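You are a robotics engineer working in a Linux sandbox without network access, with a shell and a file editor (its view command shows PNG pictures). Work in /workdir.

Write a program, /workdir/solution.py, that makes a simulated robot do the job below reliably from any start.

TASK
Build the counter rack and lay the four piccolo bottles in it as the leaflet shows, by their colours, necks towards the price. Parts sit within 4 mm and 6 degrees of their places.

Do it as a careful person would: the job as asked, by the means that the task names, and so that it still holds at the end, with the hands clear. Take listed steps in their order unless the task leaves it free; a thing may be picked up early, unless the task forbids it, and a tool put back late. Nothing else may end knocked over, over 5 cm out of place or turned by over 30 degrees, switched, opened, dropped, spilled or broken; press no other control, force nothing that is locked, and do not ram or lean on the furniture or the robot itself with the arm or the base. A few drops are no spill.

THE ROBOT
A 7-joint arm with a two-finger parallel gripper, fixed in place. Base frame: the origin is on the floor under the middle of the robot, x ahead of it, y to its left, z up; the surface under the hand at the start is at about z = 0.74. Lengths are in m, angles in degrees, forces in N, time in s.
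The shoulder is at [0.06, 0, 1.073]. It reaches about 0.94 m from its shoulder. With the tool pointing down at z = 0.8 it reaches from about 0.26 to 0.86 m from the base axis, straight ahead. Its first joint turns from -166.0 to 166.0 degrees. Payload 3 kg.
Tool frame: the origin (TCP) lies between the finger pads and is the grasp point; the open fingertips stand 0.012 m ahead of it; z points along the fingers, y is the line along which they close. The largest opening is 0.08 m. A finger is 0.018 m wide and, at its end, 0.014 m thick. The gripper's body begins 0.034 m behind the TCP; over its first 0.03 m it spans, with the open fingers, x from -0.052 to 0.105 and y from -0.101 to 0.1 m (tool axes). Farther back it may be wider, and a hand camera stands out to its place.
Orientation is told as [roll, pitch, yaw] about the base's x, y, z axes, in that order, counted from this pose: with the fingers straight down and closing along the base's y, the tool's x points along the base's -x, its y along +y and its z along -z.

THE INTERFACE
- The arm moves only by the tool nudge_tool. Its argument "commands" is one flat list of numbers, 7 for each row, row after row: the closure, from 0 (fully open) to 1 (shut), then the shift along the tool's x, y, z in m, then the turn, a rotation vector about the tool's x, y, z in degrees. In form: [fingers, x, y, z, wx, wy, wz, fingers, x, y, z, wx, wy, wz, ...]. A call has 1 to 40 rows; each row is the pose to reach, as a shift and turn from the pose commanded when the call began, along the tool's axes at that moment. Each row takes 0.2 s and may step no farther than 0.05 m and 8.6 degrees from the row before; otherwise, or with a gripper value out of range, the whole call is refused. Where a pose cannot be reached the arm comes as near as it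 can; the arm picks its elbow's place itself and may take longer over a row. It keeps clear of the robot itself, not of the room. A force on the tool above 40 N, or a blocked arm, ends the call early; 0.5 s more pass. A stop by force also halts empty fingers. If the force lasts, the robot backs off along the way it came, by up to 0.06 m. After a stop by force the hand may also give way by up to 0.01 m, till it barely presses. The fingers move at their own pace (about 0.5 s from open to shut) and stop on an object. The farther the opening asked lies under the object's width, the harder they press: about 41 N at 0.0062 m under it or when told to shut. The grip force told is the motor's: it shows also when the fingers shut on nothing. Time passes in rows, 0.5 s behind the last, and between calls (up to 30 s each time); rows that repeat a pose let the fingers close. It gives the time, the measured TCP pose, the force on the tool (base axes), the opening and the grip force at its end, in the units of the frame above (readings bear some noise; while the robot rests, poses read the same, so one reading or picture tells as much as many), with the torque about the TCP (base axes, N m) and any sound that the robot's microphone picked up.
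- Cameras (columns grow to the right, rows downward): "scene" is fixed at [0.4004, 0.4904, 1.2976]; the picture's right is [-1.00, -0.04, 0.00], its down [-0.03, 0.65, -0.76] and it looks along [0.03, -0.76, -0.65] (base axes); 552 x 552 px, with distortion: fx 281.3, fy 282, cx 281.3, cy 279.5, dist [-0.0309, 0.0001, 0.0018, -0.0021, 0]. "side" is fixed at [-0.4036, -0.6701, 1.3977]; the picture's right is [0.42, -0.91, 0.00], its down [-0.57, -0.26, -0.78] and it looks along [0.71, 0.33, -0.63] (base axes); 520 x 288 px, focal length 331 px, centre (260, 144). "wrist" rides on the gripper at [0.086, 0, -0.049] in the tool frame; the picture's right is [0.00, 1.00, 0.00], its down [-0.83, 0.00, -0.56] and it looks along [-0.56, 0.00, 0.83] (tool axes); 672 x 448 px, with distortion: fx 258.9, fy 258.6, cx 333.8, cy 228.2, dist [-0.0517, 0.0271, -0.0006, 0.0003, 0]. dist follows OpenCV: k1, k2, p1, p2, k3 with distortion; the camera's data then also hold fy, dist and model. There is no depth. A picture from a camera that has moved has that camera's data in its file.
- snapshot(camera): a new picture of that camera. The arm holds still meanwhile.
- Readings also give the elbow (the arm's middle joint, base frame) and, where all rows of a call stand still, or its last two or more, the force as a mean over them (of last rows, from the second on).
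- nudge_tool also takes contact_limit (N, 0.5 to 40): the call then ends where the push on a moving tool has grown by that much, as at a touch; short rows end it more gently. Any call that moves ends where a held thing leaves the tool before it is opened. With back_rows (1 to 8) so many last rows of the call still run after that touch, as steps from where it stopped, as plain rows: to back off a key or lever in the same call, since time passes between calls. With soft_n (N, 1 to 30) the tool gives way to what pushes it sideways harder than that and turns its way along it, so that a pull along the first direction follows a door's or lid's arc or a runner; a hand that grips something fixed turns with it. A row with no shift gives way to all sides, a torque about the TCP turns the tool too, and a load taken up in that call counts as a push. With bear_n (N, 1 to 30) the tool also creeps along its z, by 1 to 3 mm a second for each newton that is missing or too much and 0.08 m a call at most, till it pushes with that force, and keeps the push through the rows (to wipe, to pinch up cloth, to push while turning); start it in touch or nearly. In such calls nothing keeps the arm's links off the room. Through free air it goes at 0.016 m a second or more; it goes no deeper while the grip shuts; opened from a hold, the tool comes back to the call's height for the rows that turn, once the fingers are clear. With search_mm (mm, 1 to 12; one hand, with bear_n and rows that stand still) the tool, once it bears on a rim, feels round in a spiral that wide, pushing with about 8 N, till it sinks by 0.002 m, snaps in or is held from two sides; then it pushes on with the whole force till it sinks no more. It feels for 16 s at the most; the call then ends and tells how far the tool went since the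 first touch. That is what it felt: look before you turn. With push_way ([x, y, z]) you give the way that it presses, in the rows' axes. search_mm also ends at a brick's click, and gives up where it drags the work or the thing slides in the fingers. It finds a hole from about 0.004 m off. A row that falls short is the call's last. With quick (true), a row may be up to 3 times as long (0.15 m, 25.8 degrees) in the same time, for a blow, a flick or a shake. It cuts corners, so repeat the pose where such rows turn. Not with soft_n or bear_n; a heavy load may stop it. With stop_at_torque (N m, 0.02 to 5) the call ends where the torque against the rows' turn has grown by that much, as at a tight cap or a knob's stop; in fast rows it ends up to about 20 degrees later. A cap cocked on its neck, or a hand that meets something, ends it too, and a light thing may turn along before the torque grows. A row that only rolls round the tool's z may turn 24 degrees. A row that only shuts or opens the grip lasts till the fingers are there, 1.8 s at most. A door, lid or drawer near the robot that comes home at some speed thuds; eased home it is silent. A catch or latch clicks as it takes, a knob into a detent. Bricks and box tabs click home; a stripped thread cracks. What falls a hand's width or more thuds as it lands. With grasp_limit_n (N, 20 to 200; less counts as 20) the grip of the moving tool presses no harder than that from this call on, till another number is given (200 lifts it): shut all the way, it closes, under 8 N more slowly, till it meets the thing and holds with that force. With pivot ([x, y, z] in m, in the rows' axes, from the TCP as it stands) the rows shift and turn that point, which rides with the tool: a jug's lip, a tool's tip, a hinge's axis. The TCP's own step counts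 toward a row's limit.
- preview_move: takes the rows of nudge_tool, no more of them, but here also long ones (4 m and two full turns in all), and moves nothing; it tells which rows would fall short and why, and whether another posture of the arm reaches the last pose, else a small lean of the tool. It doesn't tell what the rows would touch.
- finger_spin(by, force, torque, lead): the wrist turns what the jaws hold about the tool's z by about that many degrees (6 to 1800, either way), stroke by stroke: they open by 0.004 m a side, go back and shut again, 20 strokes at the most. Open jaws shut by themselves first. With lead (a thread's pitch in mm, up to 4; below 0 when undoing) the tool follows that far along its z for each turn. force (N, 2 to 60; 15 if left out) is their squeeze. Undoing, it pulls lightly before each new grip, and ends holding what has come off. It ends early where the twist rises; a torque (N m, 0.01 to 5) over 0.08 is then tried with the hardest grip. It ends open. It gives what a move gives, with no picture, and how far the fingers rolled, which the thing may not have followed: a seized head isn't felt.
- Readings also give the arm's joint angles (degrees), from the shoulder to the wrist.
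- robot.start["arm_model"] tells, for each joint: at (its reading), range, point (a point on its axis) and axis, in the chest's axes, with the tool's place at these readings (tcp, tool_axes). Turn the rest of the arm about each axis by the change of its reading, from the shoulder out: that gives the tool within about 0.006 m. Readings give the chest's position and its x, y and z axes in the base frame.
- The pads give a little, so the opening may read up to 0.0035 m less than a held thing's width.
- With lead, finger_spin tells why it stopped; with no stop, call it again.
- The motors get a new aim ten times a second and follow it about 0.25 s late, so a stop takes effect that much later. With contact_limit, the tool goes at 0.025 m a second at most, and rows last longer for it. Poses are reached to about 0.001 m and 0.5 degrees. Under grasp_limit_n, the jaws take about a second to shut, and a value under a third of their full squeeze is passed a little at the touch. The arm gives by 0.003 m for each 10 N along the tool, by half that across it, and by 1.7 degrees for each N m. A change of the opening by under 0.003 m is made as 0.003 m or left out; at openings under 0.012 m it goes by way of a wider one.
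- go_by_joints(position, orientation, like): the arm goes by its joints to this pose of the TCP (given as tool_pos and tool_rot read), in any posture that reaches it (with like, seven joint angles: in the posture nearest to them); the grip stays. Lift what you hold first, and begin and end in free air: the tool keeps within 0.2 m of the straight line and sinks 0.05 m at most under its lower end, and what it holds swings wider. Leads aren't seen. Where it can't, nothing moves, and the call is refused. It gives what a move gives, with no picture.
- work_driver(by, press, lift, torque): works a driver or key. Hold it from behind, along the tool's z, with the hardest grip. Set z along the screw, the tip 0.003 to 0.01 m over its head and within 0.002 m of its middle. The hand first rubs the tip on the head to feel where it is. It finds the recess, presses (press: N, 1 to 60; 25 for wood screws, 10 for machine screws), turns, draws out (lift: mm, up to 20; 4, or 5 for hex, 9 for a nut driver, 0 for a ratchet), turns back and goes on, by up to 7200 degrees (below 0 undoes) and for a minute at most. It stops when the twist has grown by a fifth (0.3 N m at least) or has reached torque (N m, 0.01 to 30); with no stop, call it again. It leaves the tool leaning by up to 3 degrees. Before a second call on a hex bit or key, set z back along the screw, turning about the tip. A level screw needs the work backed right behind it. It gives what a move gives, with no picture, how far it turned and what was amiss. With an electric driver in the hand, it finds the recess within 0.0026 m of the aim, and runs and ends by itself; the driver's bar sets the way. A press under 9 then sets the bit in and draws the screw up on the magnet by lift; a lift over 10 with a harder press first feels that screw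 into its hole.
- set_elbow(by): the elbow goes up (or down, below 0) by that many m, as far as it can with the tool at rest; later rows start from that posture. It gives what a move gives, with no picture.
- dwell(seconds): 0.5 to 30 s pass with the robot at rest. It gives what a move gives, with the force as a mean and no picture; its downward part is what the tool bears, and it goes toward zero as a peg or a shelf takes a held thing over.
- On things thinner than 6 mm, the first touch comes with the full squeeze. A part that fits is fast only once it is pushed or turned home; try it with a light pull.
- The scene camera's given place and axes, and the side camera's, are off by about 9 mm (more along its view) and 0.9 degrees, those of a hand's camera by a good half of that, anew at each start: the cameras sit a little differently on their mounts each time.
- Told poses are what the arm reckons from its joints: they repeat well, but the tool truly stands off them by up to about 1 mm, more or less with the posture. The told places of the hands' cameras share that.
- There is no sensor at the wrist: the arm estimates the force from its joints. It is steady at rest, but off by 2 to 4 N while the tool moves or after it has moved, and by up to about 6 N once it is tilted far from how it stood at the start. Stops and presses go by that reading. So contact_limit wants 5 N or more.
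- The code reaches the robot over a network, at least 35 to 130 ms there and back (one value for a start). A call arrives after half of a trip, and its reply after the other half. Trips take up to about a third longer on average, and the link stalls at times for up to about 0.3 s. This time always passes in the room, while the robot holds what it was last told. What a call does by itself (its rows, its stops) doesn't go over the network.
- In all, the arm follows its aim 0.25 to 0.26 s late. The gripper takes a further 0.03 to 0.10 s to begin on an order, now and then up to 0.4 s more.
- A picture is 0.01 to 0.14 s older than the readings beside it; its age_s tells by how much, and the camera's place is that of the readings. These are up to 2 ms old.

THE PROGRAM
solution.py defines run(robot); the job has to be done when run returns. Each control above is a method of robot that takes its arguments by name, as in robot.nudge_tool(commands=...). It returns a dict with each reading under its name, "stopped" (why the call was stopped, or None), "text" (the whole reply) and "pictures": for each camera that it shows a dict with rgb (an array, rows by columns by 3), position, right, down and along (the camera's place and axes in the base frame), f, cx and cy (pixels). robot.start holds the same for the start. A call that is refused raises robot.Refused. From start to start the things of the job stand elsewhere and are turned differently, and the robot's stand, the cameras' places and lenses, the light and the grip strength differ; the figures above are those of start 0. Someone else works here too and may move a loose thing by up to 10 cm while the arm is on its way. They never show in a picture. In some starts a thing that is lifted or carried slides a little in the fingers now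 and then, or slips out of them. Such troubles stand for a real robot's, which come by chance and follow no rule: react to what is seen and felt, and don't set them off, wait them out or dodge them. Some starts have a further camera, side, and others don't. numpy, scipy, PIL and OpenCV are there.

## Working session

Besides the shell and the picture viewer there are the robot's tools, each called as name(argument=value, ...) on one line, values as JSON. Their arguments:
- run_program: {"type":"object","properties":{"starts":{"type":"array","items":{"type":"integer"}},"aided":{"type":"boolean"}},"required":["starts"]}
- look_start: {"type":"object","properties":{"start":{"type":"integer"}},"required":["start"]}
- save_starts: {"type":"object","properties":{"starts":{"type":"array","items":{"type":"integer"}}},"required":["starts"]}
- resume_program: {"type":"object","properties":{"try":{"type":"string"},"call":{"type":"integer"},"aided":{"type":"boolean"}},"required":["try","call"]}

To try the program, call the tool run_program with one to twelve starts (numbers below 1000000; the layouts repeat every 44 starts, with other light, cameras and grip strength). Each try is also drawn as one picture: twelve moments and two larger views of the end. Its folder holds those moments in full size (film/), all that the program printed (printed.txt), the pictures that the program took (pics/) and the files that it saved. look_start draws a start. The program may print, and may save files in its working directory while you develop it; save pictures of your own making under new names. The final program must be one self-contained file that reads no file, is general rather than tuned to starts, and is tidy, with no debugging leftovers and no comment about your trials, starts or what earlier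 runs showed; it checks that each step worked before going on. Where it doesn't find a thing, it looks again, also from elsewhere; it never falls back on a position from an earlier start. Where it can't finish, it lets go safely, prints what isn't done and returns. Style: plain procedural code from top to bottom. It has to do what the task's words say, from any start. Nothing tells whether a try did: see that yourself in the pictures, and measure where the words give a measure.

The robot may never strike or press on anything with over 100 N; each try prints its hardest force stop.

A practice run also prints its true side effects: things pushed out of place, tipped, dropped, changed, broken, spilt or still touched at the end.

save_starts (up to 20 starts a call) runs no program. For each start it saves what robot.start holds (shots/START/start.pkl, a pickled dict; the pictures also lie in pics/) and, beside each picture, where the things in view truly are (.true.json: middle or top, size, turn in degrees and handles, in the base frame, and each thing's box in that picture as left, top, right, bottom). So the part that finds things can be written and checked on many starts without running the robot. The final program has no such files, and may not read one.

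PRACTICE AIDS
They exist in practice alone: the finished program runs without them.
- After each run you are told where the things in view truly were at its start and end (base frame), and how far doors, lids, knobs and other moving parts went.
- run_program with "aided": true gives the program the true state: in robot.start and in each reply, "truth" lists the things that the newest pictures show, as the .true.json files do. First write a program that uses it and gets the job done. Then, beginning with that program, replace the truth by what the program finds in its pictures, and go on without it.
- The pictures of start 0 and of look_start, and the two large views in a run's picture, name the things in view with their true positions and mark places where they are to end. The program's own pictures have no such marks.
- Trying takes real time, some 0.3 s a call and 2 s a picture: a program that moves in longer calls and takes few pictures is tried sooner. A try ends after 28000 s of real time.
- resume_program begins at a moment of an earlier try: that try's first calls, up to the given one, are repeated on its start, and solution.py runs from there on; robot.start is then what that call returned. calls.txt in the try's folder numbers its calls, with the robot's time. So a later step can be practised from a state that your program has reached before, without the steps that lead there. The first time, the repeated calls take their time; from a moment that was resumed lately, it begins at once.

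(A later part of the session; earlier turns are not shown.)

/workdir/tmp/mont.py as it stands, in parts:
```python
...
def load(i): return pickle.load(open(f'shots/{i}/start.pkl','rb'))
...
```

View /workdir/tmp/a.png

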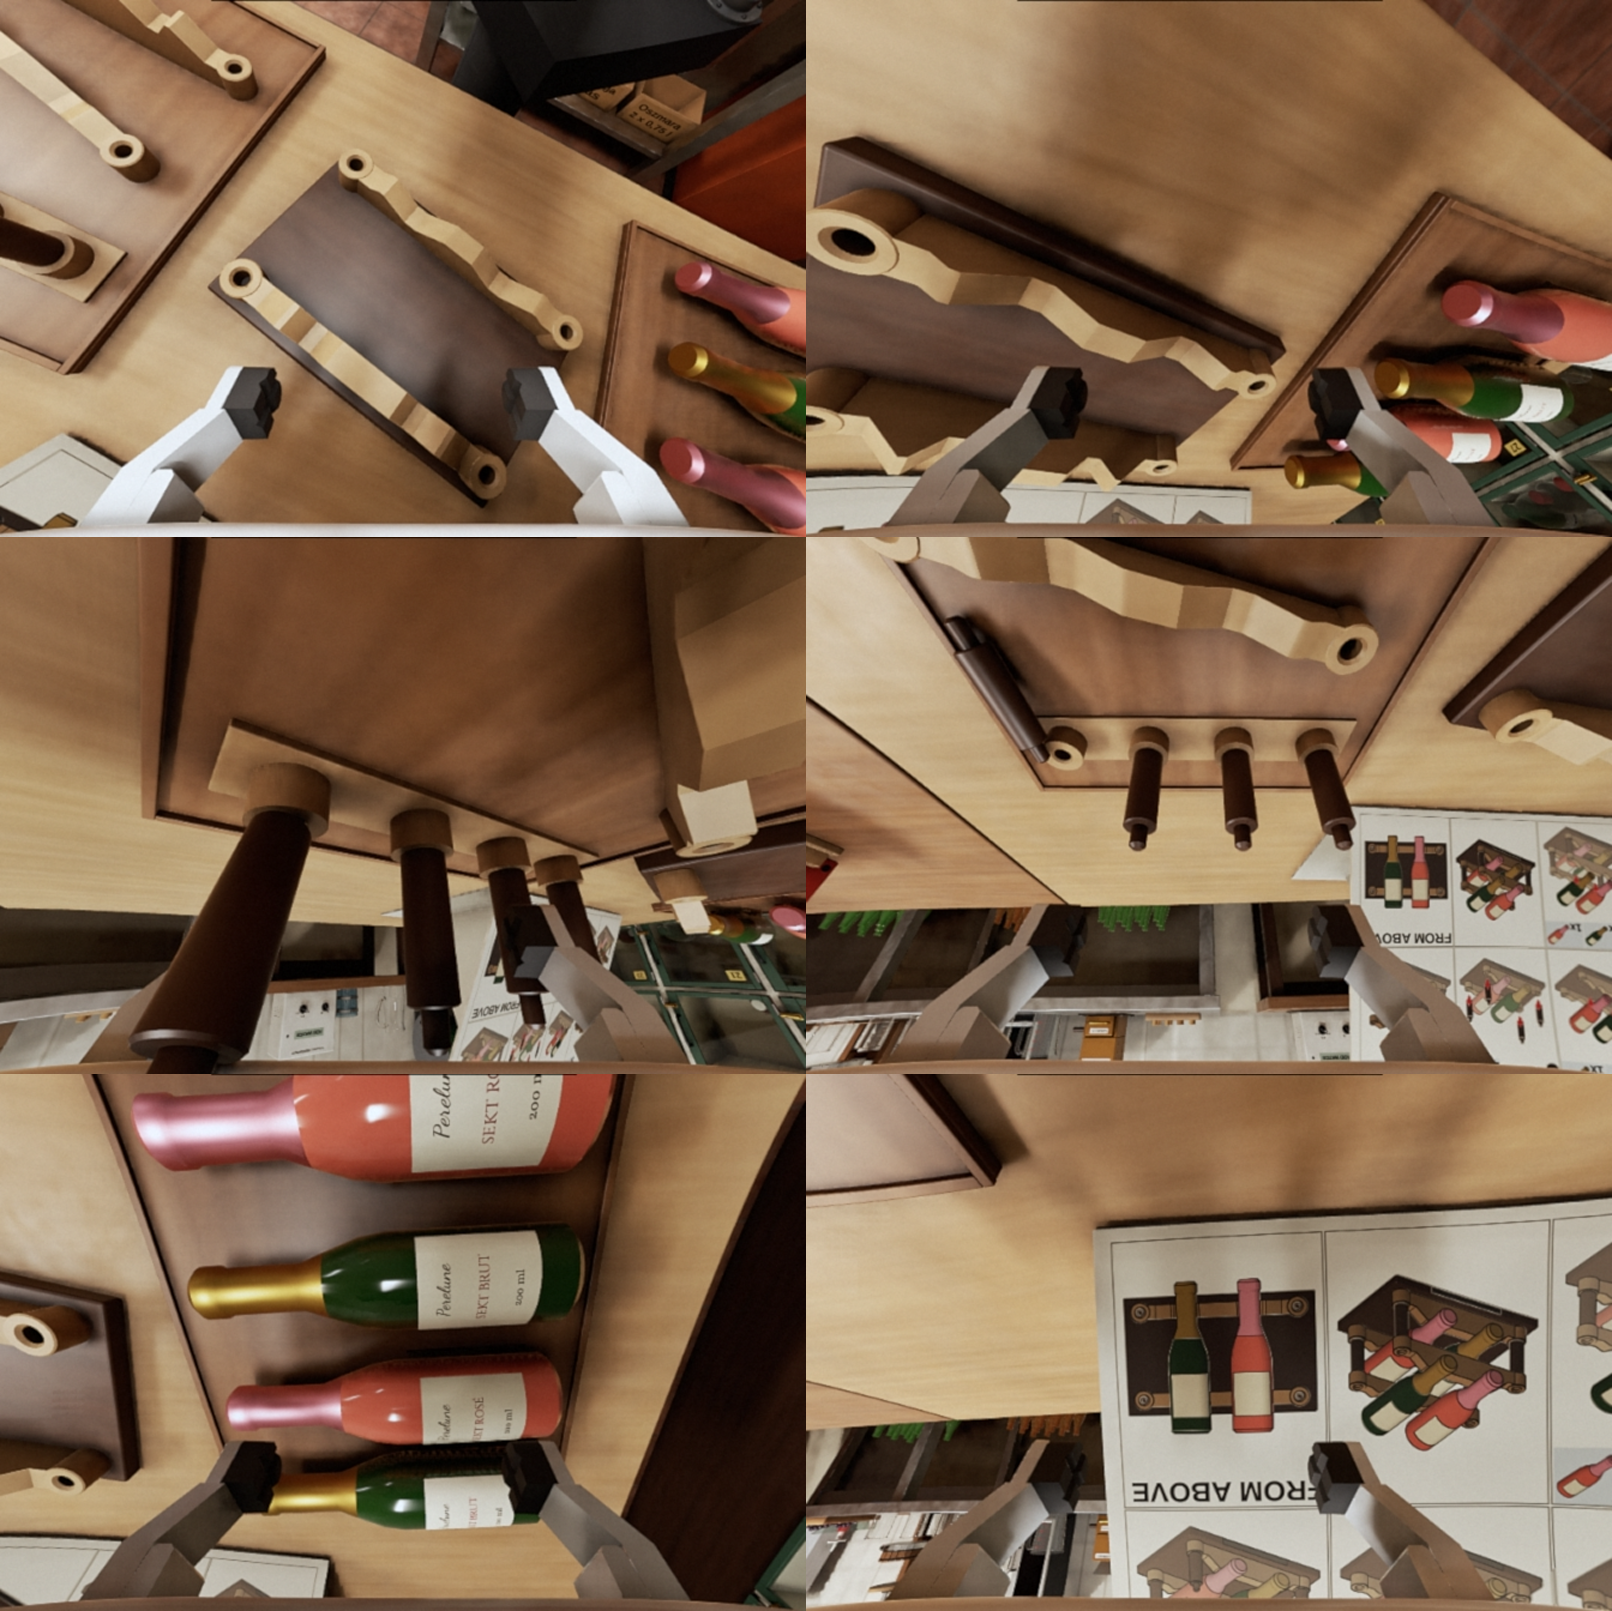

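```bash
cd /workdir; cut -c1-150 runs/005_start2/calls.txt | sed -n '1,42p'; python3 -c "
import pickle
for n in 'p0 p1 p2 p3 p4 p5 p6 p7 p8 p9 p10 r0 r1 r2'.split():
    r=pickle.load(open('runs/005_start2/'+n+'.pkl','rb')); print(n,r['t'],r['tool_pos'],r['tool_rot'],r['joint angles'])
print(r['text'])
"
```

```text
1 1.8 s nudge_tool
2 2.8 s dwell
3 2.9 s snapshot
4 3.9 s nudge_tool
5 4.9 s dwell
6 5.0 s snapshot
7 6.6 s nudge_tool
8 7.7 s dwell
9 7.7 s snapshot
10 9.7 s nudge_tool
11 10.8 s dwell
12 10.8 s snapshot
13 12.8 s nudge_tool
14 13.8 s dwell
15 13.9 s snapshot
16 15.5 s nudge_tool
17 16.6 s dwell
18 16.6 s snapshot
19 20.6 s nudge_tool
20 21.6 s dwell
21 21.7 s snapshot
22 23.5 s nudge_tool
23 24.6 s dwell
24 24.6 s snapshot
25 26.9 s nudge_tool
26 27.9 s dwell
27 28.0 s snapshot
28 30.3 s nudge_tool
29 31.3 s dwell
30 31.4 s snapshot
31 32.6 s nudge_tool
32 33.6 s dwell
33 33.7 s snapshot
34 35.5 s nudge_tool
35 37.8 s nudge_tool
36 39.3 s nudge_tool
37 40.4 s dwell
38 40.5 s snapshot
39 42.0 s nudge_tool
40 43.1 s dwell
41 43.2 s snapshot
42 45.3 s nudge_toolTraceback (most recent call last):
  File "<string>", line 4, in <module>
    r=pickle.load(open('runs/005_start2/'+n+'.pkl','rb')); print(n,r['t'],r['tool_pos'],r['tool_rot'],r['joint angles'])
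                                                                   ~^^^^^
KeyError: 't'
```

```bash
cd /workdir; python3 -c "
import pickle,numpy as np
from scipy.spatial.transform import Rotation as Rot
for n in 'p0 p1 p2 p3 p4 p5 p6 p7 p8 p9 p10 r0 r1 r2 q0'.split():
    r=pickle.load(open('runs/005_start2/'+n+'.pkl','rb')); p=r['pictures']['wrist']; print(n,p['position'],np.degrees(np.arctan2(-p['right'][0],p['right'][1])).round(1),np.degrees(np.arcsin(-p['along'][2])).round(1))
print(r.keys(),r['text'],p.keys())
"
```

```text
p0 [0.4157 0.4156 1.0192] 32.1 85.1
p1 [0.3757 0.3906 0.968 ] 32.1 70.3
p2 [0.281  0.3309 0.9066] 32.1 35.2
p3 [0.3257 0.4508 0.9707] -13.0 60.1
p4 [0.4235 0.4434 0.999 ] -57.9 84.7
p5 [0.3512 0.5585 0.9358] -58.1 45.0
p6 [0.408  0.3194 0.9707] 76.9 59.9
p7 [0.4636 0.3782 0.9925] 122.0 74.8
p8 [0.4901 0.4356 0.9714] 68.9 72.0
p9 [0.3241 0.3048 0.8815] 69.1 53.6
p10 [0.3719 0.3879 0.9059] 69.0 43.9
r0 [0.7327 0.1694 0.8999] 79.3 57.7
r1 [0.7133 0.1072 0.811 ] 80.0 27.8
r2 [0.5524 0.1212 0.9086] 30.2 55.0
q0 [0.5862 0.1457 0.919 ] 43.1 35.2
dict_keys(['stopped', 'text', 'taken', 'pictures']) taken dict_keys(['position', 'right', 'down', 'along', 'f', 'cx', 'cy', 'fy', 'dist', 'model', 'age_s', 'rgb'])
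```

```bash
cd /workdir; cat > tmp/geo.py <<'E'
import pickle,numpy as np,cv2
from scipy.spatial.transform import Rotation as Rot
from scipy.optimize import least_squares
def load(n,d='runs/005_start2/'): return pickle.load(open(d+n+'.pkl','rb'))['pictures']['wrist']
def cam(pic,c=np.zeros(6)):
    A=np.array([pic['right'],pic['down'],pic['along']]).T
    u,_,vt=np.linalg.svd(A); A=u@vt
    return pic['position']+A@c[:3],A@Rot.from_rotvec(c[3:]).as_matrix()
def proj(pic,P,c=np.zeros(6)):
    o,A=cam(pic,c); d=(np.asarray(P)-o)@A; x=d[...,0]/d[...,2];y=d[...,1]/d[...,2]
    k1,k2,p1,p2,k3=pic.get('dist',np.zeros(5)); r=x*x+y*y; s=1+k1*r+k2*r*r
    return np.stack([pic['f']*(x*s+2*p1*x*y+p2*(r+2*x*x))+pic['cx'],pic.get('fy',pic['f'])*(y*s+p1*(r+2*y*y)+2*p2*x*y)+pic['cy']],-1)
def warp(pic,P,c=np.zeros(6),it=cv2.INTER_CUBIC):
    uv=proj(pic,P,c).astype('f4'); return cv2.remap(pic['rgb'],uv[...,0],uv[...,1],it)
def plane(o,ex,ey,xs,ys):
    X,Y=np.meshgrid(xs,ys); return np.asarray(o)+X[...,None]*np.asarray(ex)+Y[...,None]*np.asarray(ey)
def grid(im,xs,ys,step=0.01,col=(0,255,255)):
    im=np.ascontiguousarray(im[:,:,::-1]); 
    for v in np.arange(-40,41)*step:
        i=(v-xs[0])/(xs[1]-xs[0]); j=(v-ys[0])/(ys[1]-ys[0])
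        if 0<=i<len(xs): cv2.putText(im,str(round(v*1000)),(int(i)-8,10),0,.33,col,1)
        if 0<=j<len(ys): cv2.putText(im,str(round(v*1000)),(0,int(j)+4),0,.33,col,1)
        for w in np.arange(-40,41)*step:
            j=(w-ys[0])/(ys[1]-ys[0])
            if 0<=i<len(xs) and 0<=j<len(ys): cv2.circle(im,(int(round(i)),int(round(j))),1,col,-1)
    return im
E
cat > tmp/ba.py <<'E'
from geo import *
names='p0 p1 p2 p3 p4 p5 p6 p7 p8 p9 p10'.split(); pics=[load(n) for n in names]
def holes(x):
    a=x[2]; e=np.array([np.cos(a),np.sin(a),0]); f=np.array([-e[1],e[0],0])
    return np.array([[x[0],x[1],x[3]]+e*s*x[4]+f*t*x[5] for s in(-1,1) for t in (-1,1)])
x=np.array([.432,.426,np.radians(122),.775,.1,.058]); c=np.zeros(6)
for it in range(4):
    obs=[]
    for k,p in enumerate(pics):
        for j,H in enumerate(holes(x)):
            w=0.016 if it==0 else 0.009
            xs=np.linspace(-w,w,91); P=plane(H,[1,0,0],[0,1,0],xs,xs); uv=proj(p,H,c)
            if not(10<uv[0]<660 and 10<uv[1]<300): continue
            g=warp(p,P,c).astype(float).mean(2); g=cv2.GaussianBlur(g,(0,0),1)
            t=g.min()+0.3*(np.percentile(g,80)-g.min())
            n,lab,st,ce=cv2.connectedComponentsWithStats((g<t).astype('u1'))
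            cs=[i for i in range(1,n) if st[i,0]>0 and st[i,1]>0 and st[i,0]+st[i,2]<91 and st[i,1]+st[i,3]<91 and st[i,4]*(xs[1]-xs[0])**2>3e-5]
            if not cs: continue
            i=min(cs,key=lambda i:np.hypot(*(ce[i]-45)))
            obs.append((k,j,proj(p,P[lab==i].mean(0),c),2*np.sqrt(st[i,4]/np.pi)*(xs[1]-xs[0])))
    def res(v): return np.concatenate([proj(pics[k],holes(v[:6])[j],v[6:])-uv for k,j,uv,_ in obs])
    s=least_squares(res,np.r_[x,c],loss='soft_l1',f_scale=.4,x_scale=1e-3); x,c=s.x[:6],s.x[6:]
    print(len(obs),x.round(4),np.degrees(x[2]).round(2),(c[:3]*1000).round(2),np.degrees(c[3:]).round(2),np.sqrt(np.mean(s.fun**2)).round(2),np.median([o[3] for o in obs]))
print([(names[o[0]],o[1],r.round(1).tolist()) for o,r in zip(obs,s.fun.reshape(-1,2))])
print(np.sqrt(np.diag(np.linalg.inv(s.jac.T@s.jac)))*.3*1000)
np.save('tmp/ba.npy',s.x)
E
python3 tmp/ba.py
```

```text
32 [0.4337 0.4262 2.1204 0.7768 0.0999 0.0571] 121.49 [  3.85  -0.09 -10.48] [-0.2  -0.19  0.03] 0.69 0.009447397744052115
32 [0.4337 0.4262 2.1204 0.7768 0.0999 0.0571] 121.49 [  3.84  -0.16 -10.51] [-0.21 -0.19  0.02] 0.69 0.00992328677259838
32 [0.4337 0.4262 2.1204 0.7768 0.0999 0.0571] 121.49 [  3.84  -0.16 -10.51] [-0.21 -0.19  0.03] 0.69 0.009924573181308585
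32 [0.4337 0.4262 2.1204 0.7768 0.0999 0.0571] 121.49 [  3.84  -0.16 -10.51] [-0.21 -0.19  0.02] 0.69 0.00992328677259838
[('p0', 0, [0.1, -0.1]), ('p0', 1, [0.3, 0.1]), ('p0', 2, [0.0, -0.1]), ('p0', 3, [0.3, 0.0]), ('p1', 0, [0.0, 0.2]), ('p1', 1, [-0.1, 0.3]), ('p1', 2, [-0.1, 0.1]), ('p1', 3, [0.0, -0.1]), ('p2', 0, [0.2, 0.1]), ('p2', 1, [-0.2, 0.5]), ('p2', 2, [-0.6, -0.1]), ('p2', 3, [-1.4, 0.3]), ('p3', 1, [0.4, 0.3]), ('p3', 2, [-0.4, 0.5]), ('p3', 3, [-2.4, -1.6]), ('p4', 2, [0.1, 0.2]), ('p4', 3, [0.3, 0.2]), ('p5', 0, [0.1, -0.2]), ('p5', 1, [0.3, -0.3]), ('p5', 2, [0.1, -0.2]), ('p5', 3, [-0.3, -0.7]), ('p6', 0, [-0.2, -0.2]), ('p6', 1, [3.1, -0.8]), ('p6', 3, [-0.2, -0.5]), ('p7', 0, [0.3, 0.1]), ('p7', 1, [-1.6, 1.0]), ('p8', 0, [-0.0, -0.3]), ('p8', 1, [0.0, -0.1]), ('p8', 3, [0.6, 0.1]), ('p9', 1, [-0.2, -0.0]), ('p10', 2, [-0.0, -0.0]), ('p10', 3, [1.4, 0.4])]
[0.08527528 0.09971042 1.38844097 0.19426994 0.14544466 0.08997589
 0.41712874 0.36475992 0.27061577 1.30243367 1.69100405 1.3941574 ]
```

```bash
cd /workdir; cat > tmp/m1.py <<'E'
from geo import *
v=np.load('tmp/ba.npy'); x,c=v[:6],v[6:]
a=x[2]; e=np.array([np.cos(a),np.sin(a),0]); f=np.array([-e[1],e[0],0]); Z=np.array([0,0,1.]); O=np.array([x[0],x[1],0.74])
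xs=np.arange(-.13,.13,.00017); out=[]
ys=np.arange(-.085,.085,.00017)
ys=np.arange(.035,.085,.00017); out.append(grid(warp(load('p1'),plane(O+Z*.0395,e,f,xs,ys),c),xs,ys))
ys=np.arange(-.085,-.035,.00017); out.append(grid(warp(load('p0'),plane(O+Z*.0395,e,f,xs,ys),c),xs,ys))
ys=np.arange(.065,-.005,-.00017)
out.append(grid(warp(load('p2'),plane(O+f*(.057+.008),e,Z,xs,ys),c),xs,ys))
out.append(grid(warp(load('p2'),plane(O+f*(-.057+.008),e,Z,xs,ys),c),xs,ys))
cv2.imwrite('tmp/a.png',np.vstack(out))
E
python3 tmp/m1.py
```

```text
(no output)
```

View /workdir/tmp/a.png

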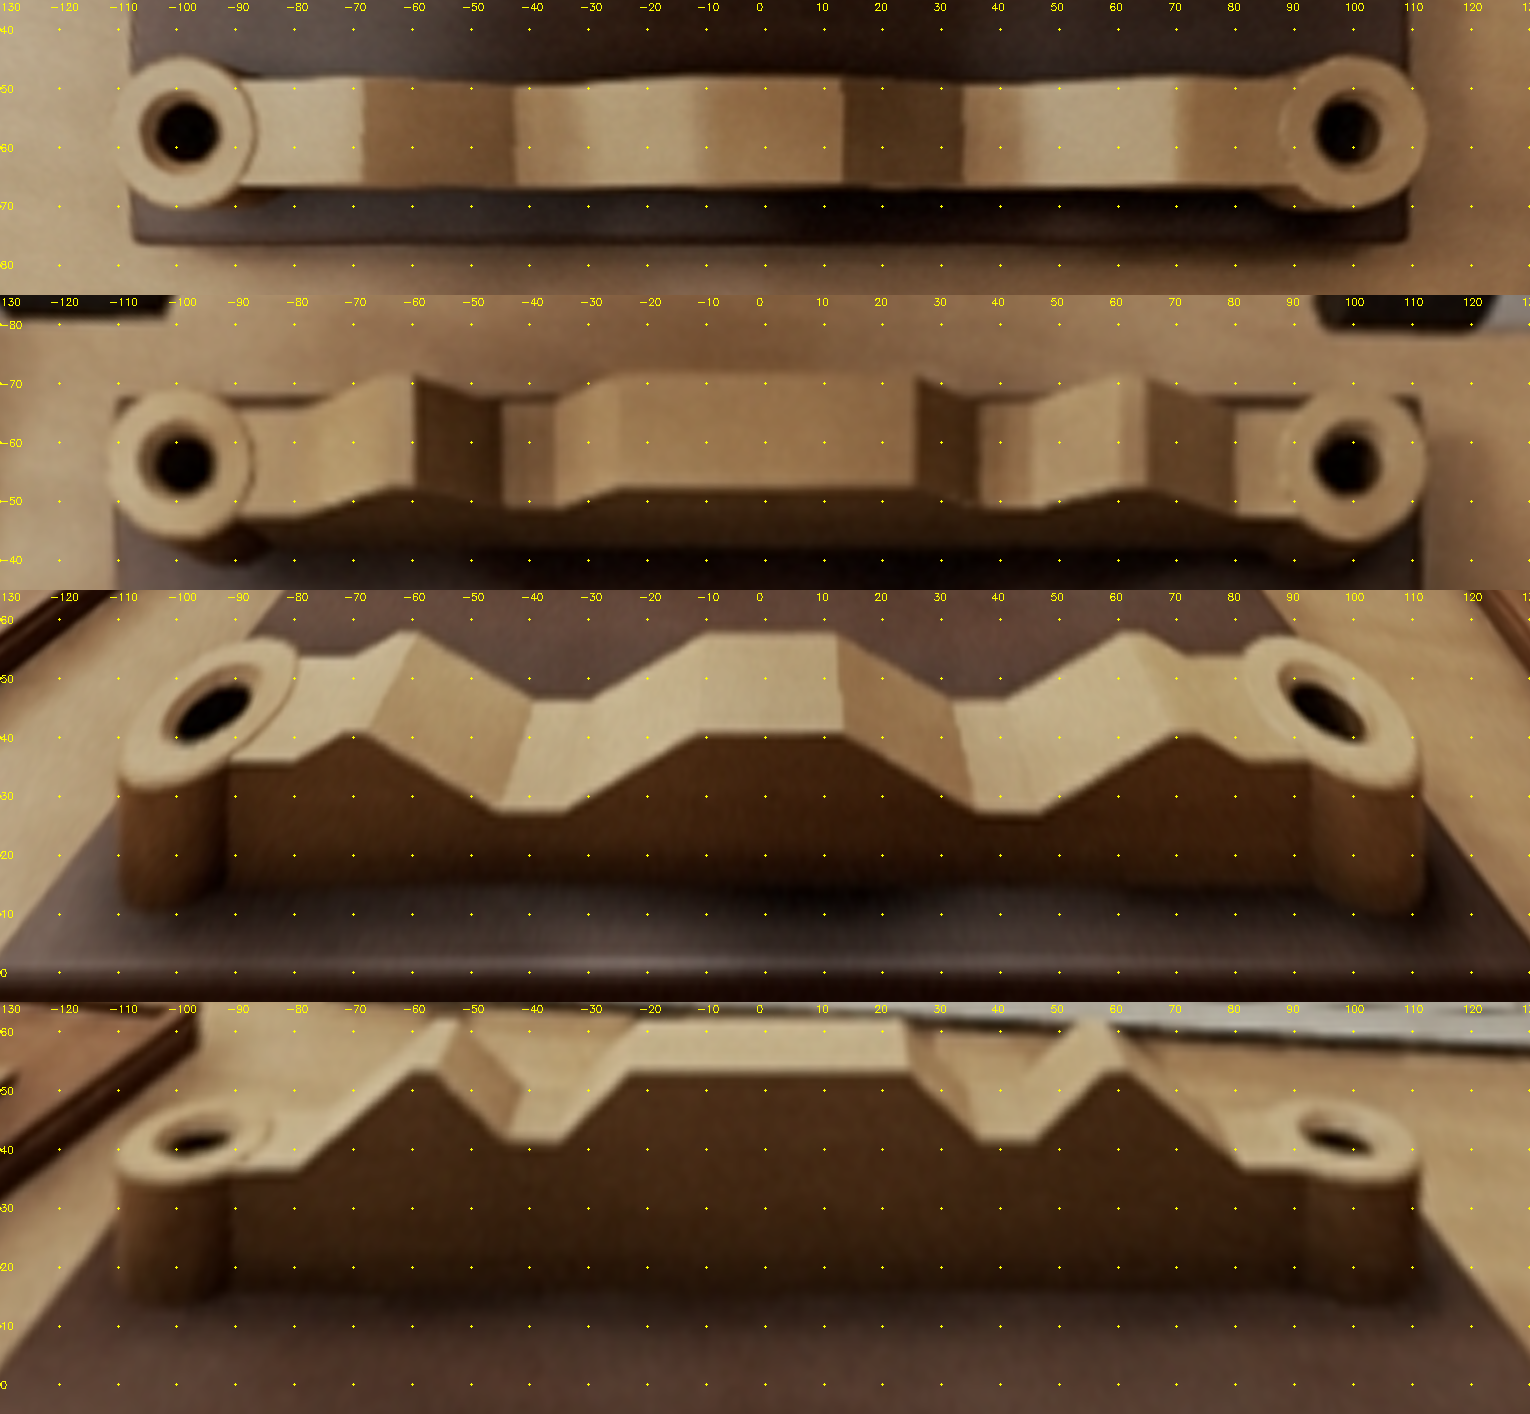

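```bash
cd /workdir; cat > tmp/m2.py <<'E'
from geo import *
v=np.load('tmp/ba.npy'); x,c=v[:6],v[6:]
Z=np.array([0,0,1.]); out=[]
xs=np.arange(-.11,.11,.00016); ys=np.arange(-.032,.032,.00016)
a=np.radians(-41); e=np.array([np.cos(a),np.sin(a),0]); O=np.array([0.168,0.601,0.775])
p=load('t1'); o,_=cam(p,c); w=np.cross(e,O-o); w/=np.linalg.norm(w); print((o-O)@e,np.linalg.norm(np.cross(e,O-o)))
out.append(grid(warp(p,plane(O,e,w,xs,ys),c),xs,ys))
# post
p=load('q0'); o,_=cam(p,c); O=np.array([0.676,0.265,0.798]); w=np.cross(Z,O-o); w/=np.linalg.norm(w); print((o-O)@Z,np.linalg.norm(np.cross(Z,O-o)))
ys=np.arange(-.02,.02,.00016)
out.append(grid(warp(p,plane(O,Z,w,xs,ys),c),xs,ys))
a=np.radians(76); e=np.array([np.cos(a),np.sin(a),0]); O=np.array([0.736,0.132,0.765]); w=np.cross(e,O-o); w/=np.linalg.norm(w);print((o-O)@e,np.linalg.norm(np.cross(e,O-o)))
out.append(grid(warp(p,plane(O,e,w,xs,ys),c),xs,ys))
p=load('f1'); im=cv2.resize(p['rgb'][165:310,255:440,::-1],None,fx=4.5,fy=4.5,interpolation=cv2.INTER_CUBIC)
pad=np.zeros((im.shape[0],len(xs),3),'u1'); pad[:,:im.shape[1]]=im; out.append(pad)
cv2.imwrite('tmp/a.png',np.vstack(out))
E
python3 tmp/m2.py
```

```text
-0.013728616446817693 0.17023011925251344
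0.1269932924041265 0.15731000708652806
-0.02820681691602045 0.2238156099580466
```

View /workdir/tmp/a.png

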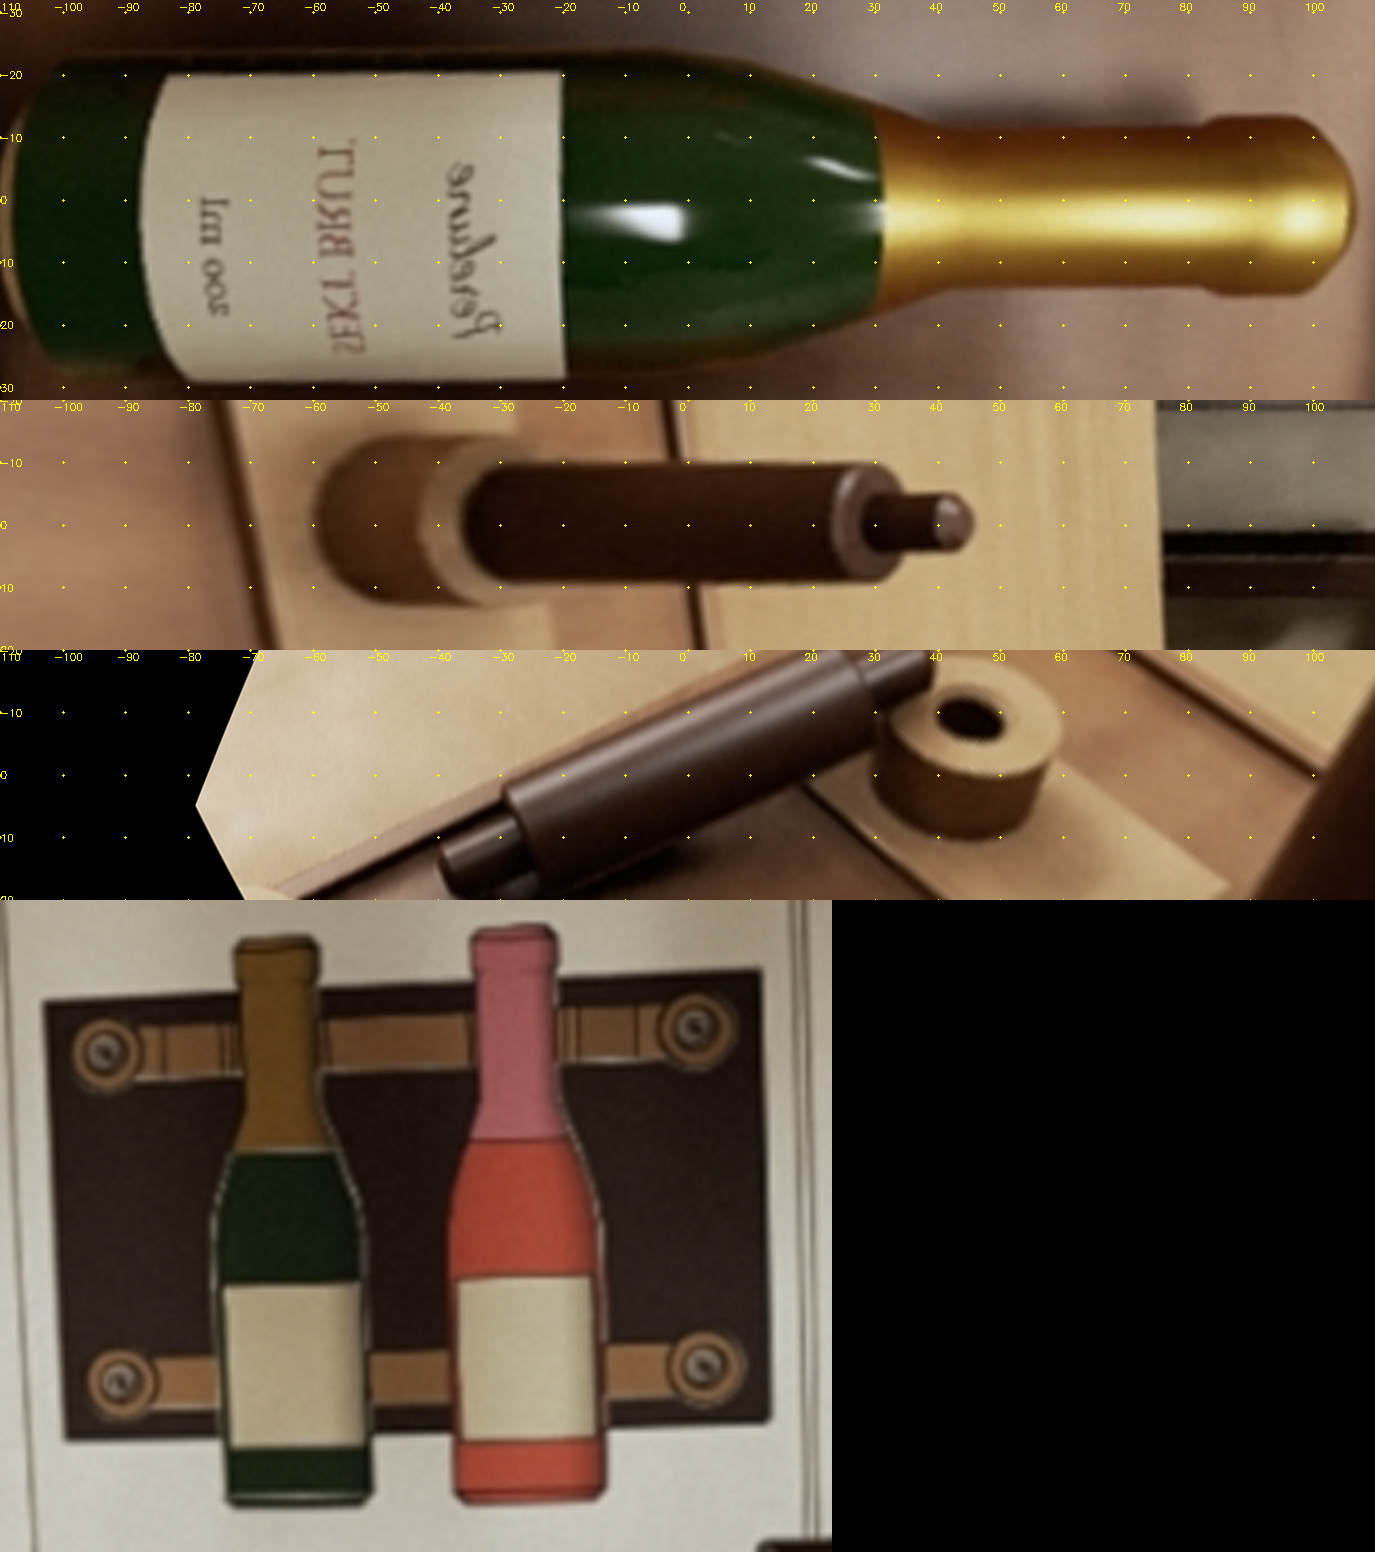

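```bash
cd /workdir; cat > tmp/m3.py <<'E'
from geo import *
p=load('f1')
def und(q):
    q=np.array(q,float); q[:,1]-=900; q=(q+.5)/4.5-.5+[255,165]
    K=np.array([[p['f'],0,p['cx']],[0,p['fy'],p['cy']],[0,0,1]]); return cv2.undistortPoints(q[:,None],K,p['dist'])[:,0]
src=und([(43,1001),(762,968),(771,1422),(66,1441),(105,1054),(696,1028),(705,1366),(121,1383)])
dst=np.array([(122,-77),(-122,-77),(-122,77),(122,77),(100,-57),(-100,-57),(-100,57),(100,57)],float)
for sl in (slice(0,4),slice(4,8)):
    H,_=cv2.findHomography(src[sl],dst[sl])
    print(cv2.perspectiveTransform(src[:,None],H)[:,0].round(1).tolist())
    print(cv2.perspectiveTransform(und([(277,935),(283,1151),(292,1284),(296,1447),(299,1507),(514,924),(517,1139),(523,1276),(527,1440),(530,1504)])[:,None],H)[:,0].round(1).tolist())
E
python3 tmp/m3.py
```

```text
[[122.0, -77.0], [-122.0, -77.0], [-122.0, 77.0], [122.0, 77.0], [101.1, -57.8], [-99.5, -57.9], [-100.0, 56.8], [101.3, 56.8]]
[[40.1, -95.4], [41.0, -22.0], [39.8, 23.9], [40.9, 81.0], [40.7, 102.3], [-39.9, -95.3], [-38.6, -23.0], [-39.1, 23.8], [-38.9, 80.6], [-39.3, 103.2]]
[[120.8, -76.2], [-122.4, -76.0], [-121.8, 76.9], [120.6, 77.0], [100.0, -57.0], [-100.0, -57.0], [-100.0, 57.0], [100.0, 57.0]]
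[[39.1, -94.5], [40.1, -21.3], [38.9, 24.3], [39.9, 80.9], [39.8, 102.1], [-40.7, -94.3], [-39.2, -22.3], [-39.7, 24.2], [-39.3, 80.6], [-39.6, 102.9]]
```

```bash
cd /workdir; cat > aided.py <<'E'
import numpy as np, cv2, pickle
from scipy.spatial.transform import Rotation as Rot
R0=np.diag([-1.,1,-1]); Z=np.array([0,0,1.])
def rot(r,p,y): return Rot.from_euler('xyz',[r,p,y],degrees=True).as_matrix()@R0
def wrap(a): return (a+180)%360-180
def unit(a): return np.array([np.cos(np.radians(a)),np.sin(np.radians(a)),0])
S={}
def sync(r):
    S['p']=np.array(r['tool_pos']); e=np.array(r['tool_rot'],float); e[2]=S['e'][2]+wrap(e[2]-S['e'][2]); S['e']=e
def azim(p): return np.degrees(np.arctan2(p[1],p[0]-0.06))
def feasible(yaw,p): return azim(p)+45+wrap(yaw-azim(p)-45)
def nearer(yaw,p): return azim(p)+20+(yaw-azim(p)-20+90)%180-90
def move(p,yaw=None,pitch=0,g=None,step=0.04,hold=0,**kw):
    if g is not None: S['g']=1-g/0.08
    p=np.array(p,float); e=np.array([0,pitch,S['e'][2] if yaw is None else yaw],float)
    while True:
        p0,e0=S['p'],S['e']; R=rot(*e0)
        n=int(max(1,np.ceil(np.linalg.norm(p-p0)/step),np.ceil(np.linalg.norm(e-e0)/8)))
        m=min(n,20); rows=[]
        for i in list(range(1,m+1))+[m]*hold:
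            rows+=[S['g'],*(R.T@(p-p0)*i/n),*Rot.from_matrix(R.T@rot(*(e0+(e-e0)*i/n))).as_rotvec(degrees=True)]
        r=S['r'].nudge_tool(commands=[float(x) for x in rows],**kw); S['last']=r
        S['p']=p0+(p-p0)*m/n; S['e']=e0+(e-e0)*m/n
        extra=[l for l in r['text'].split('\n') if l.split(':')[0] not in r and not l.startswith('stops so')]
        err=np.array(r['tool_pos'])-S['p']
        print(' t',r['t'],'to',S['p'].round(4),S['e'].round(1),'err',(err*1000).round(1),wrap(np.array(r['tool_rot'])-S['e']).round(1),'F',r['wrist_force'],r['ft_torque'],'w',r['grip_width'],r['gripper_force'],'q',r['joint angles'],r['stopped'] or '',extra or '')
        if r['stopped'] or np.linalg.norm(err)>0.008 or np.abs(wrap(np.array(r['tool_rot'])-S['e'])).max()>3:
            sync(r); return r
        if m==n: return r
def snap(name):
    r=S['r'].snapshot(camera='wrist'); r['last']={k:v for k,v in S['last'].items() if k!='pictures'}
    S['n']+=1; pickle.dump(r,open(f"{S['n']:03d}_{name}.pkl",'wb'))
    T=r.get('truth') or S['last']['truth']
    T=[t for t in T if t['name'] not in('leaflet','parts board')]
    old=S.get('T')
    if old:
        for a,b in zip(old,T):
            if np.linalg.norm(np.subtract(a['centre'],b['centre']))>0.002 or abs(wrap(a['yaw']-b['yaw']))>2: print('   moved',b['name'],a['centre'],a['yaw'],a['tilt'],'->',b['centre'],b['yaw'],b['tilt'],'rel tcp',(np.subtract(b['centre'],S['last']['tool_pos'])*1000).round())
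    S['T']=T
    return T
def get(name,i=0): return [t for t in S['T'] if name in t['name']][i]
HIGH=0.96
def travel(p,yaw,g=None):
    if S['p'][2]<HIGH-.01: move([*S['p'][:2],HIGH])
    move([p[0],p[1],HIGH],yaw,g=g)
def pick(name,i,off,yawf,opening,dz):
    print('PICK',name,i)
    for k in range(3):
        t=get(name,i); c=np.array(t['centre']); yaw=yawf(t); p=c+off(t)+Z*dz
        travel(p,yaw,g=0.08); snap('high_'+name.split()[-1])
        move(p+Z*0.075,hold=1); snap('near_'+name.split()[-1])
        if np.linalg.norm(np.array(get(name,i)['centre'])-c)<0.002: break
    move(S['p'],g=opening)
    move(p,contact_limit=12)
    snap('at_'+name.split()[-1])
    move(S['p'],g=0,hold=3); snap('grip')
    move(p+Z*0.03,step=0.015); 
    move([*p[:2],HIGH]); snap('lift')
def plinth():
    t=get('plinth'); return np.array([*t['centre'][:2],0.74]),unit(t['yaw']),unit(t['yaw']+90),t['yaw']
def place(name,i,x,y,z,yawf,opening,clear):
    print('PLACE',name,i)
    for k in range(3):
        o,ex,ey,a=plinth(); goal=o+ex*x+ey*y+Z*z
        travel(goal,yawf(a,goal)); snap('over')
        d=np.array(get(name,i)['centre'])-S['last']['tool_pos']
        if np.linalg.norm(d)>0.05: print('LOST'); return False
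        move(goal-d+Z*clear,hold=1); snap('hover')
        if np.linalg.norm(plinth()[0]-o)<0.002: break
    d=np.array(get(name,i)['centre'])-S['last']['tool_pos']
    if np.linalg.norm(d)>0.05: print('LOST'); return False
    move(S['p']+goal-d+Z*clear-S['last']['tool_pos'],hold=1)
    move(S['p']-Z*(clear+0.004),contact_limit=10,step=0.004); snap('down')
    move(S['p'],g=opening,hold=2); snap('open')
    move(S['p']+Z*0.05,step=0.02); move([*S['p'][:2],HIGH],g=0.08); snap('done')
    t=get(name,i); o,ex,ey,a=plinth(); d=np.array(t['centre'])-o; print('RESULT',name,np.round([d@ex*1000,d@ey*1000,d[2]*1000],1),wrap(t['yaw']-a),t['tilt'])
    return True
def bottle(i,x,z):
    pick('bottle',i,lambda t:unit(t['yaw']+90)*0.02,lambda t:feasible(t['yaw']+90,t['centre']),0.064,0.002)
    return place('bottle',i,x,0.004,z,lambda a,g:feasible(a+90,g),0.062,0.03)
def run(robot):
    r=robot.start; S.update(r=robot,last=r,e=np.zeros(3),g=0,n=0); sync(r); snap('start')
    if not bottle(0,-0.04,0.055): return
    if not bottle(1,0.04,0.055): return
    for i,(x,y) in enumerate([(-.1,.057),(.1,.057),(-.1,-.057),(.1,-.057)]):
        pick('post',i,lambda t:Z*0,lambda t:nearer(t['yaw']+90,t['centre']),0.04,0.017)
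        if not place('post',i,x,y,0.068,lambda a,g:azim(g),0.04,0.025): return
    for n,y,h in(('low cradle',.057,.013),('tall cradle',-.057,.019)):
        pick(n,0,lambda t:Z*0,lambda t:nearer(t['yaw'],t['centre']),0.04,0.004)
        if not place(n,0,0,y,0.098+h,lambda a,g:nearer(a,g),0.04,0.025): return
    if not bottle(2,-0.04,0.137): return
    if not bottle(3,0.04,0.137): return
E
cp aided.py solution.py
```

```text
(no output)
```

run_program(starts=[2], aided=true)

```text
start 2: the program ran to its end; ended at 250 s after 244 calls; force stops 0; side effects: none; picture: runs/006_start2/film.png
truly, at the start (base frame, m): rack plinth middle [0.432, 0.426, 0.767], turned 122.0 degrees; rack post middle [0.636, 0.317, 0.798], turned -47.0 degrees; rack post middle [0.677, 0.273, 0.798], turned -47.0 degrees; rack post middle [0.718, 0.229, 0.798], turned -47.0 degrees; rack post middle [0.76, 0.186, 0.798], turned -47.0 degrees; low cradle rail middle [0.635, 0.169, 0.762], turned -60.0 degrees; tall cradle rail middle [0.567, 0.128, 0.768], turned -47.0 degrees; piccolo bottle middle [0.168, 0.601, 0.775], turned 49.0 degrees; piccolo bottle middle [0.119, 0.545, 0.775], turned 49.0 degrees; piccolo bottle middle [0.217, 0.656, 0.775], turned 49.0 degrees; piccolo bottle middle [0.266, 0.712, 0.775], turned 49.0 degrees; leaflet middle [0.606, 0.647, 0.873], turned -52.0 degrees; parts board middle [0.193, 0.626, 0.747], turned -41.0 degrees; parts board middle [0.625, 0.182, 0.754], turned -47.0 degrees
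truly, at the end (base frame, m): rack plinth middle [0.432, 0.426, 0.767], turned 122.0 degrees; rack post middle [0.436, 0.311, 0.807], turned -48.0 degrees; rack post middle [0.331, 0.481, 0.807], turned -29.0 degrees; rack post middle [0.533, 0.371, 0.807], turned -51.0 degrees; rack post middle [0.428, 0.541, 0.807], turned -34.0 degrees; low cradle rail middle [0.383, 0.396, 0.849], turned -58.0 degrees; tall cradle rail middle [0.48, 0.456, 0.855], turned 122.0 degrees; piccolo bottle middle [0.45, 0.391, 0.796], turned 122.0 degrees; piccolo bottle middle [0.408, 0.458, 0.796], turned 122.0 degrees; piccolo bottle middle [0.45, 0.39, 0.876], turned 122.0 degrees; piccolo bottle middle [0.408, 0.458, 0.876], turned 122.0 degrees; leaflet middle [0.606, 0.647, 0.873], turned -52.0 degrees; parts board middle [0.193, 0.626, 0.747], turned -41.0 degrees; parts board middle [0.625, 0.182, 0.754], turned -47.0 degrees
 [-0.01, 0.1, 0.08] w 0.0634 0.0 q [58.2, 62.5, 25.2, 69.4, -27.7, 53.9, -51.1]  
 t 235.8 to [0.2509 0.7251 0.777 ] [  0.   0. 139.] err [0.3 0.1 1.3] [ 0.3 -0.1 -0.2] F [-1.1, -0.1, 0.5] [0.03, 0.13, 0.03] w 0.0514 29.1 q [58.2, 62.6, 25.3, 69.2, -27.6, 54.2, -51.2]  
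 t 237.0 to [0.2509 0.7251 0.807 ] [  0.   0. 139.] err [0.8 0.2 0.1] [ 0.3  0.  -0.2] F [0.2, -1.5, -2.9] [0.17, -0.1, -0.25] w 0.0514 29.4 q [57.5, 59.5, 26.1, 70.6, -27.0, 56.0, -51.3]  
 t 238.4 to [0.2509 0.7251 0.96  ] [  0.   0. 139.] err [1.8 0.2 0.4] [ 0.4  0.  -0.2] F [-0.1, 0.6, -4.3] [0.03, -0.06, 0.03] w 0.0514 29.4 q [55.8, 47.5, 29.7, 69.0, -22.8, 69.4, -53.3]  
   moved piccolo bottle [0.266, 0.712, 0.775] 49.0 90 -> [0.267, 0.712, 0.957] 49.0 90 rel tcp [ 14. -13.  -3.]
PLACE bottle 3
 t 241.1 to [0.4074 0.4578 0.96  ] [  0.   0. 212.] err [-0.  -0.7 -0.2] [-0.1 -0.1 -0.4] F [-0.7, 0.6, -4.6] [-0.03, -0.12, 0.03] w 0.0514 28.7 q [7.0, 17.7, 47.6, 119.8, -17.1, 49.4, -147.1]  
   moved piccolo bottle [0.267, 0.712, 0.957] 49.0 90 -> [0.424, 0.467, 0.954] 122.0 89 rel tcp [17. 10. -6.]
 t 242.3 to [0.3908 0.4479 0.9128] [  0.   0. 212.] err [ 0.1 -0.5  0.3] [-0.2  0.  -0.4] F [1.0, 1.0, -2.1] [0.0, 0.14, 0.12] w 0.0514 28.7 q [8.4, 20.1, 45.6, 124.9, -21.0, 42.6, -143.7]  
   moved piccolo bottle [0.424, 0.467, 0.954] 122.0 89 -> [0.407, 0.458, 0.907] 122.0 89 rel tcp [16. 11. -6.]
 t 243.3 to [0.3912 0.4477 0.9128] [  0.   0. 212.] err [-0.3 -0.2  0.4] [-0.2  0.  -0.4] F [1.0, 1.0, -2.3] [0.01, 0.12, 0.12] w 0.0514 28.8 q [8.4, 20.1, 45.6, 124.9, -21.0, 42.6, -143.7]  
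 t 245.7 to [0.3912 0.4477 0.8788] [  0.   0. 212.] err [ 0.3 -0.2  3.8] [-0.2 -0.5 -0.2] F [1.2, -1.6, 4.0] [-0.22, 0.38, 0.16] w 0.0514 28.7 q [10.7, 24.3, 42.7, 124.5, -24.9, 40.3, -141.3]  
   moved piccolo bottle [0.407, 0.458, 0.907] 122.0 89 -> [0.408, 0.458, 0.876] 122.0 90 rel tcp [16. 11. -7.]
 t 247.5 to [0.3912 0.4477 0.8788] [  0.   0. 212.] err [ 0.4 -0.1  4. ] [-0.2 -0.6 -0.2] F [1.3, -0.4, -0.3] [0.03, 0.09, -0.03] w 0.0624 0.0 q [10.7, 24.3, 42.8, 124.5, -24.9, 40.4, -141.4]  
 t 248.8 to [0.3912 0.4477 0.9288] [  0.   0. 212.] err [-0.  -0.3  0.5] [ 0.  -0.1 -0.3] F [0.4, -1.9, -0.3] [0.21, 0.05, -0.1] w 0.0624 0.1 q [7.1, 18.2, 47.2, 124.5, -19.0, 44.6, -145.1]  
 t 250.0 to [0.3912 0.4477 0.96  ] [  0.   0. 212.] err [-0.3 -0.5  0. ] [ 0.  -0.1 -0.2] F [1.1, -0.5, -0.1] [0.11, 0.09, -0.18] w 0.08 0.1 q [5.0, 14.5, 49.6, 123.6, -14.8, 47.9, -147.9]  
RESULT bottle [ 39.9   3.4 136. ] 0.0 90
```

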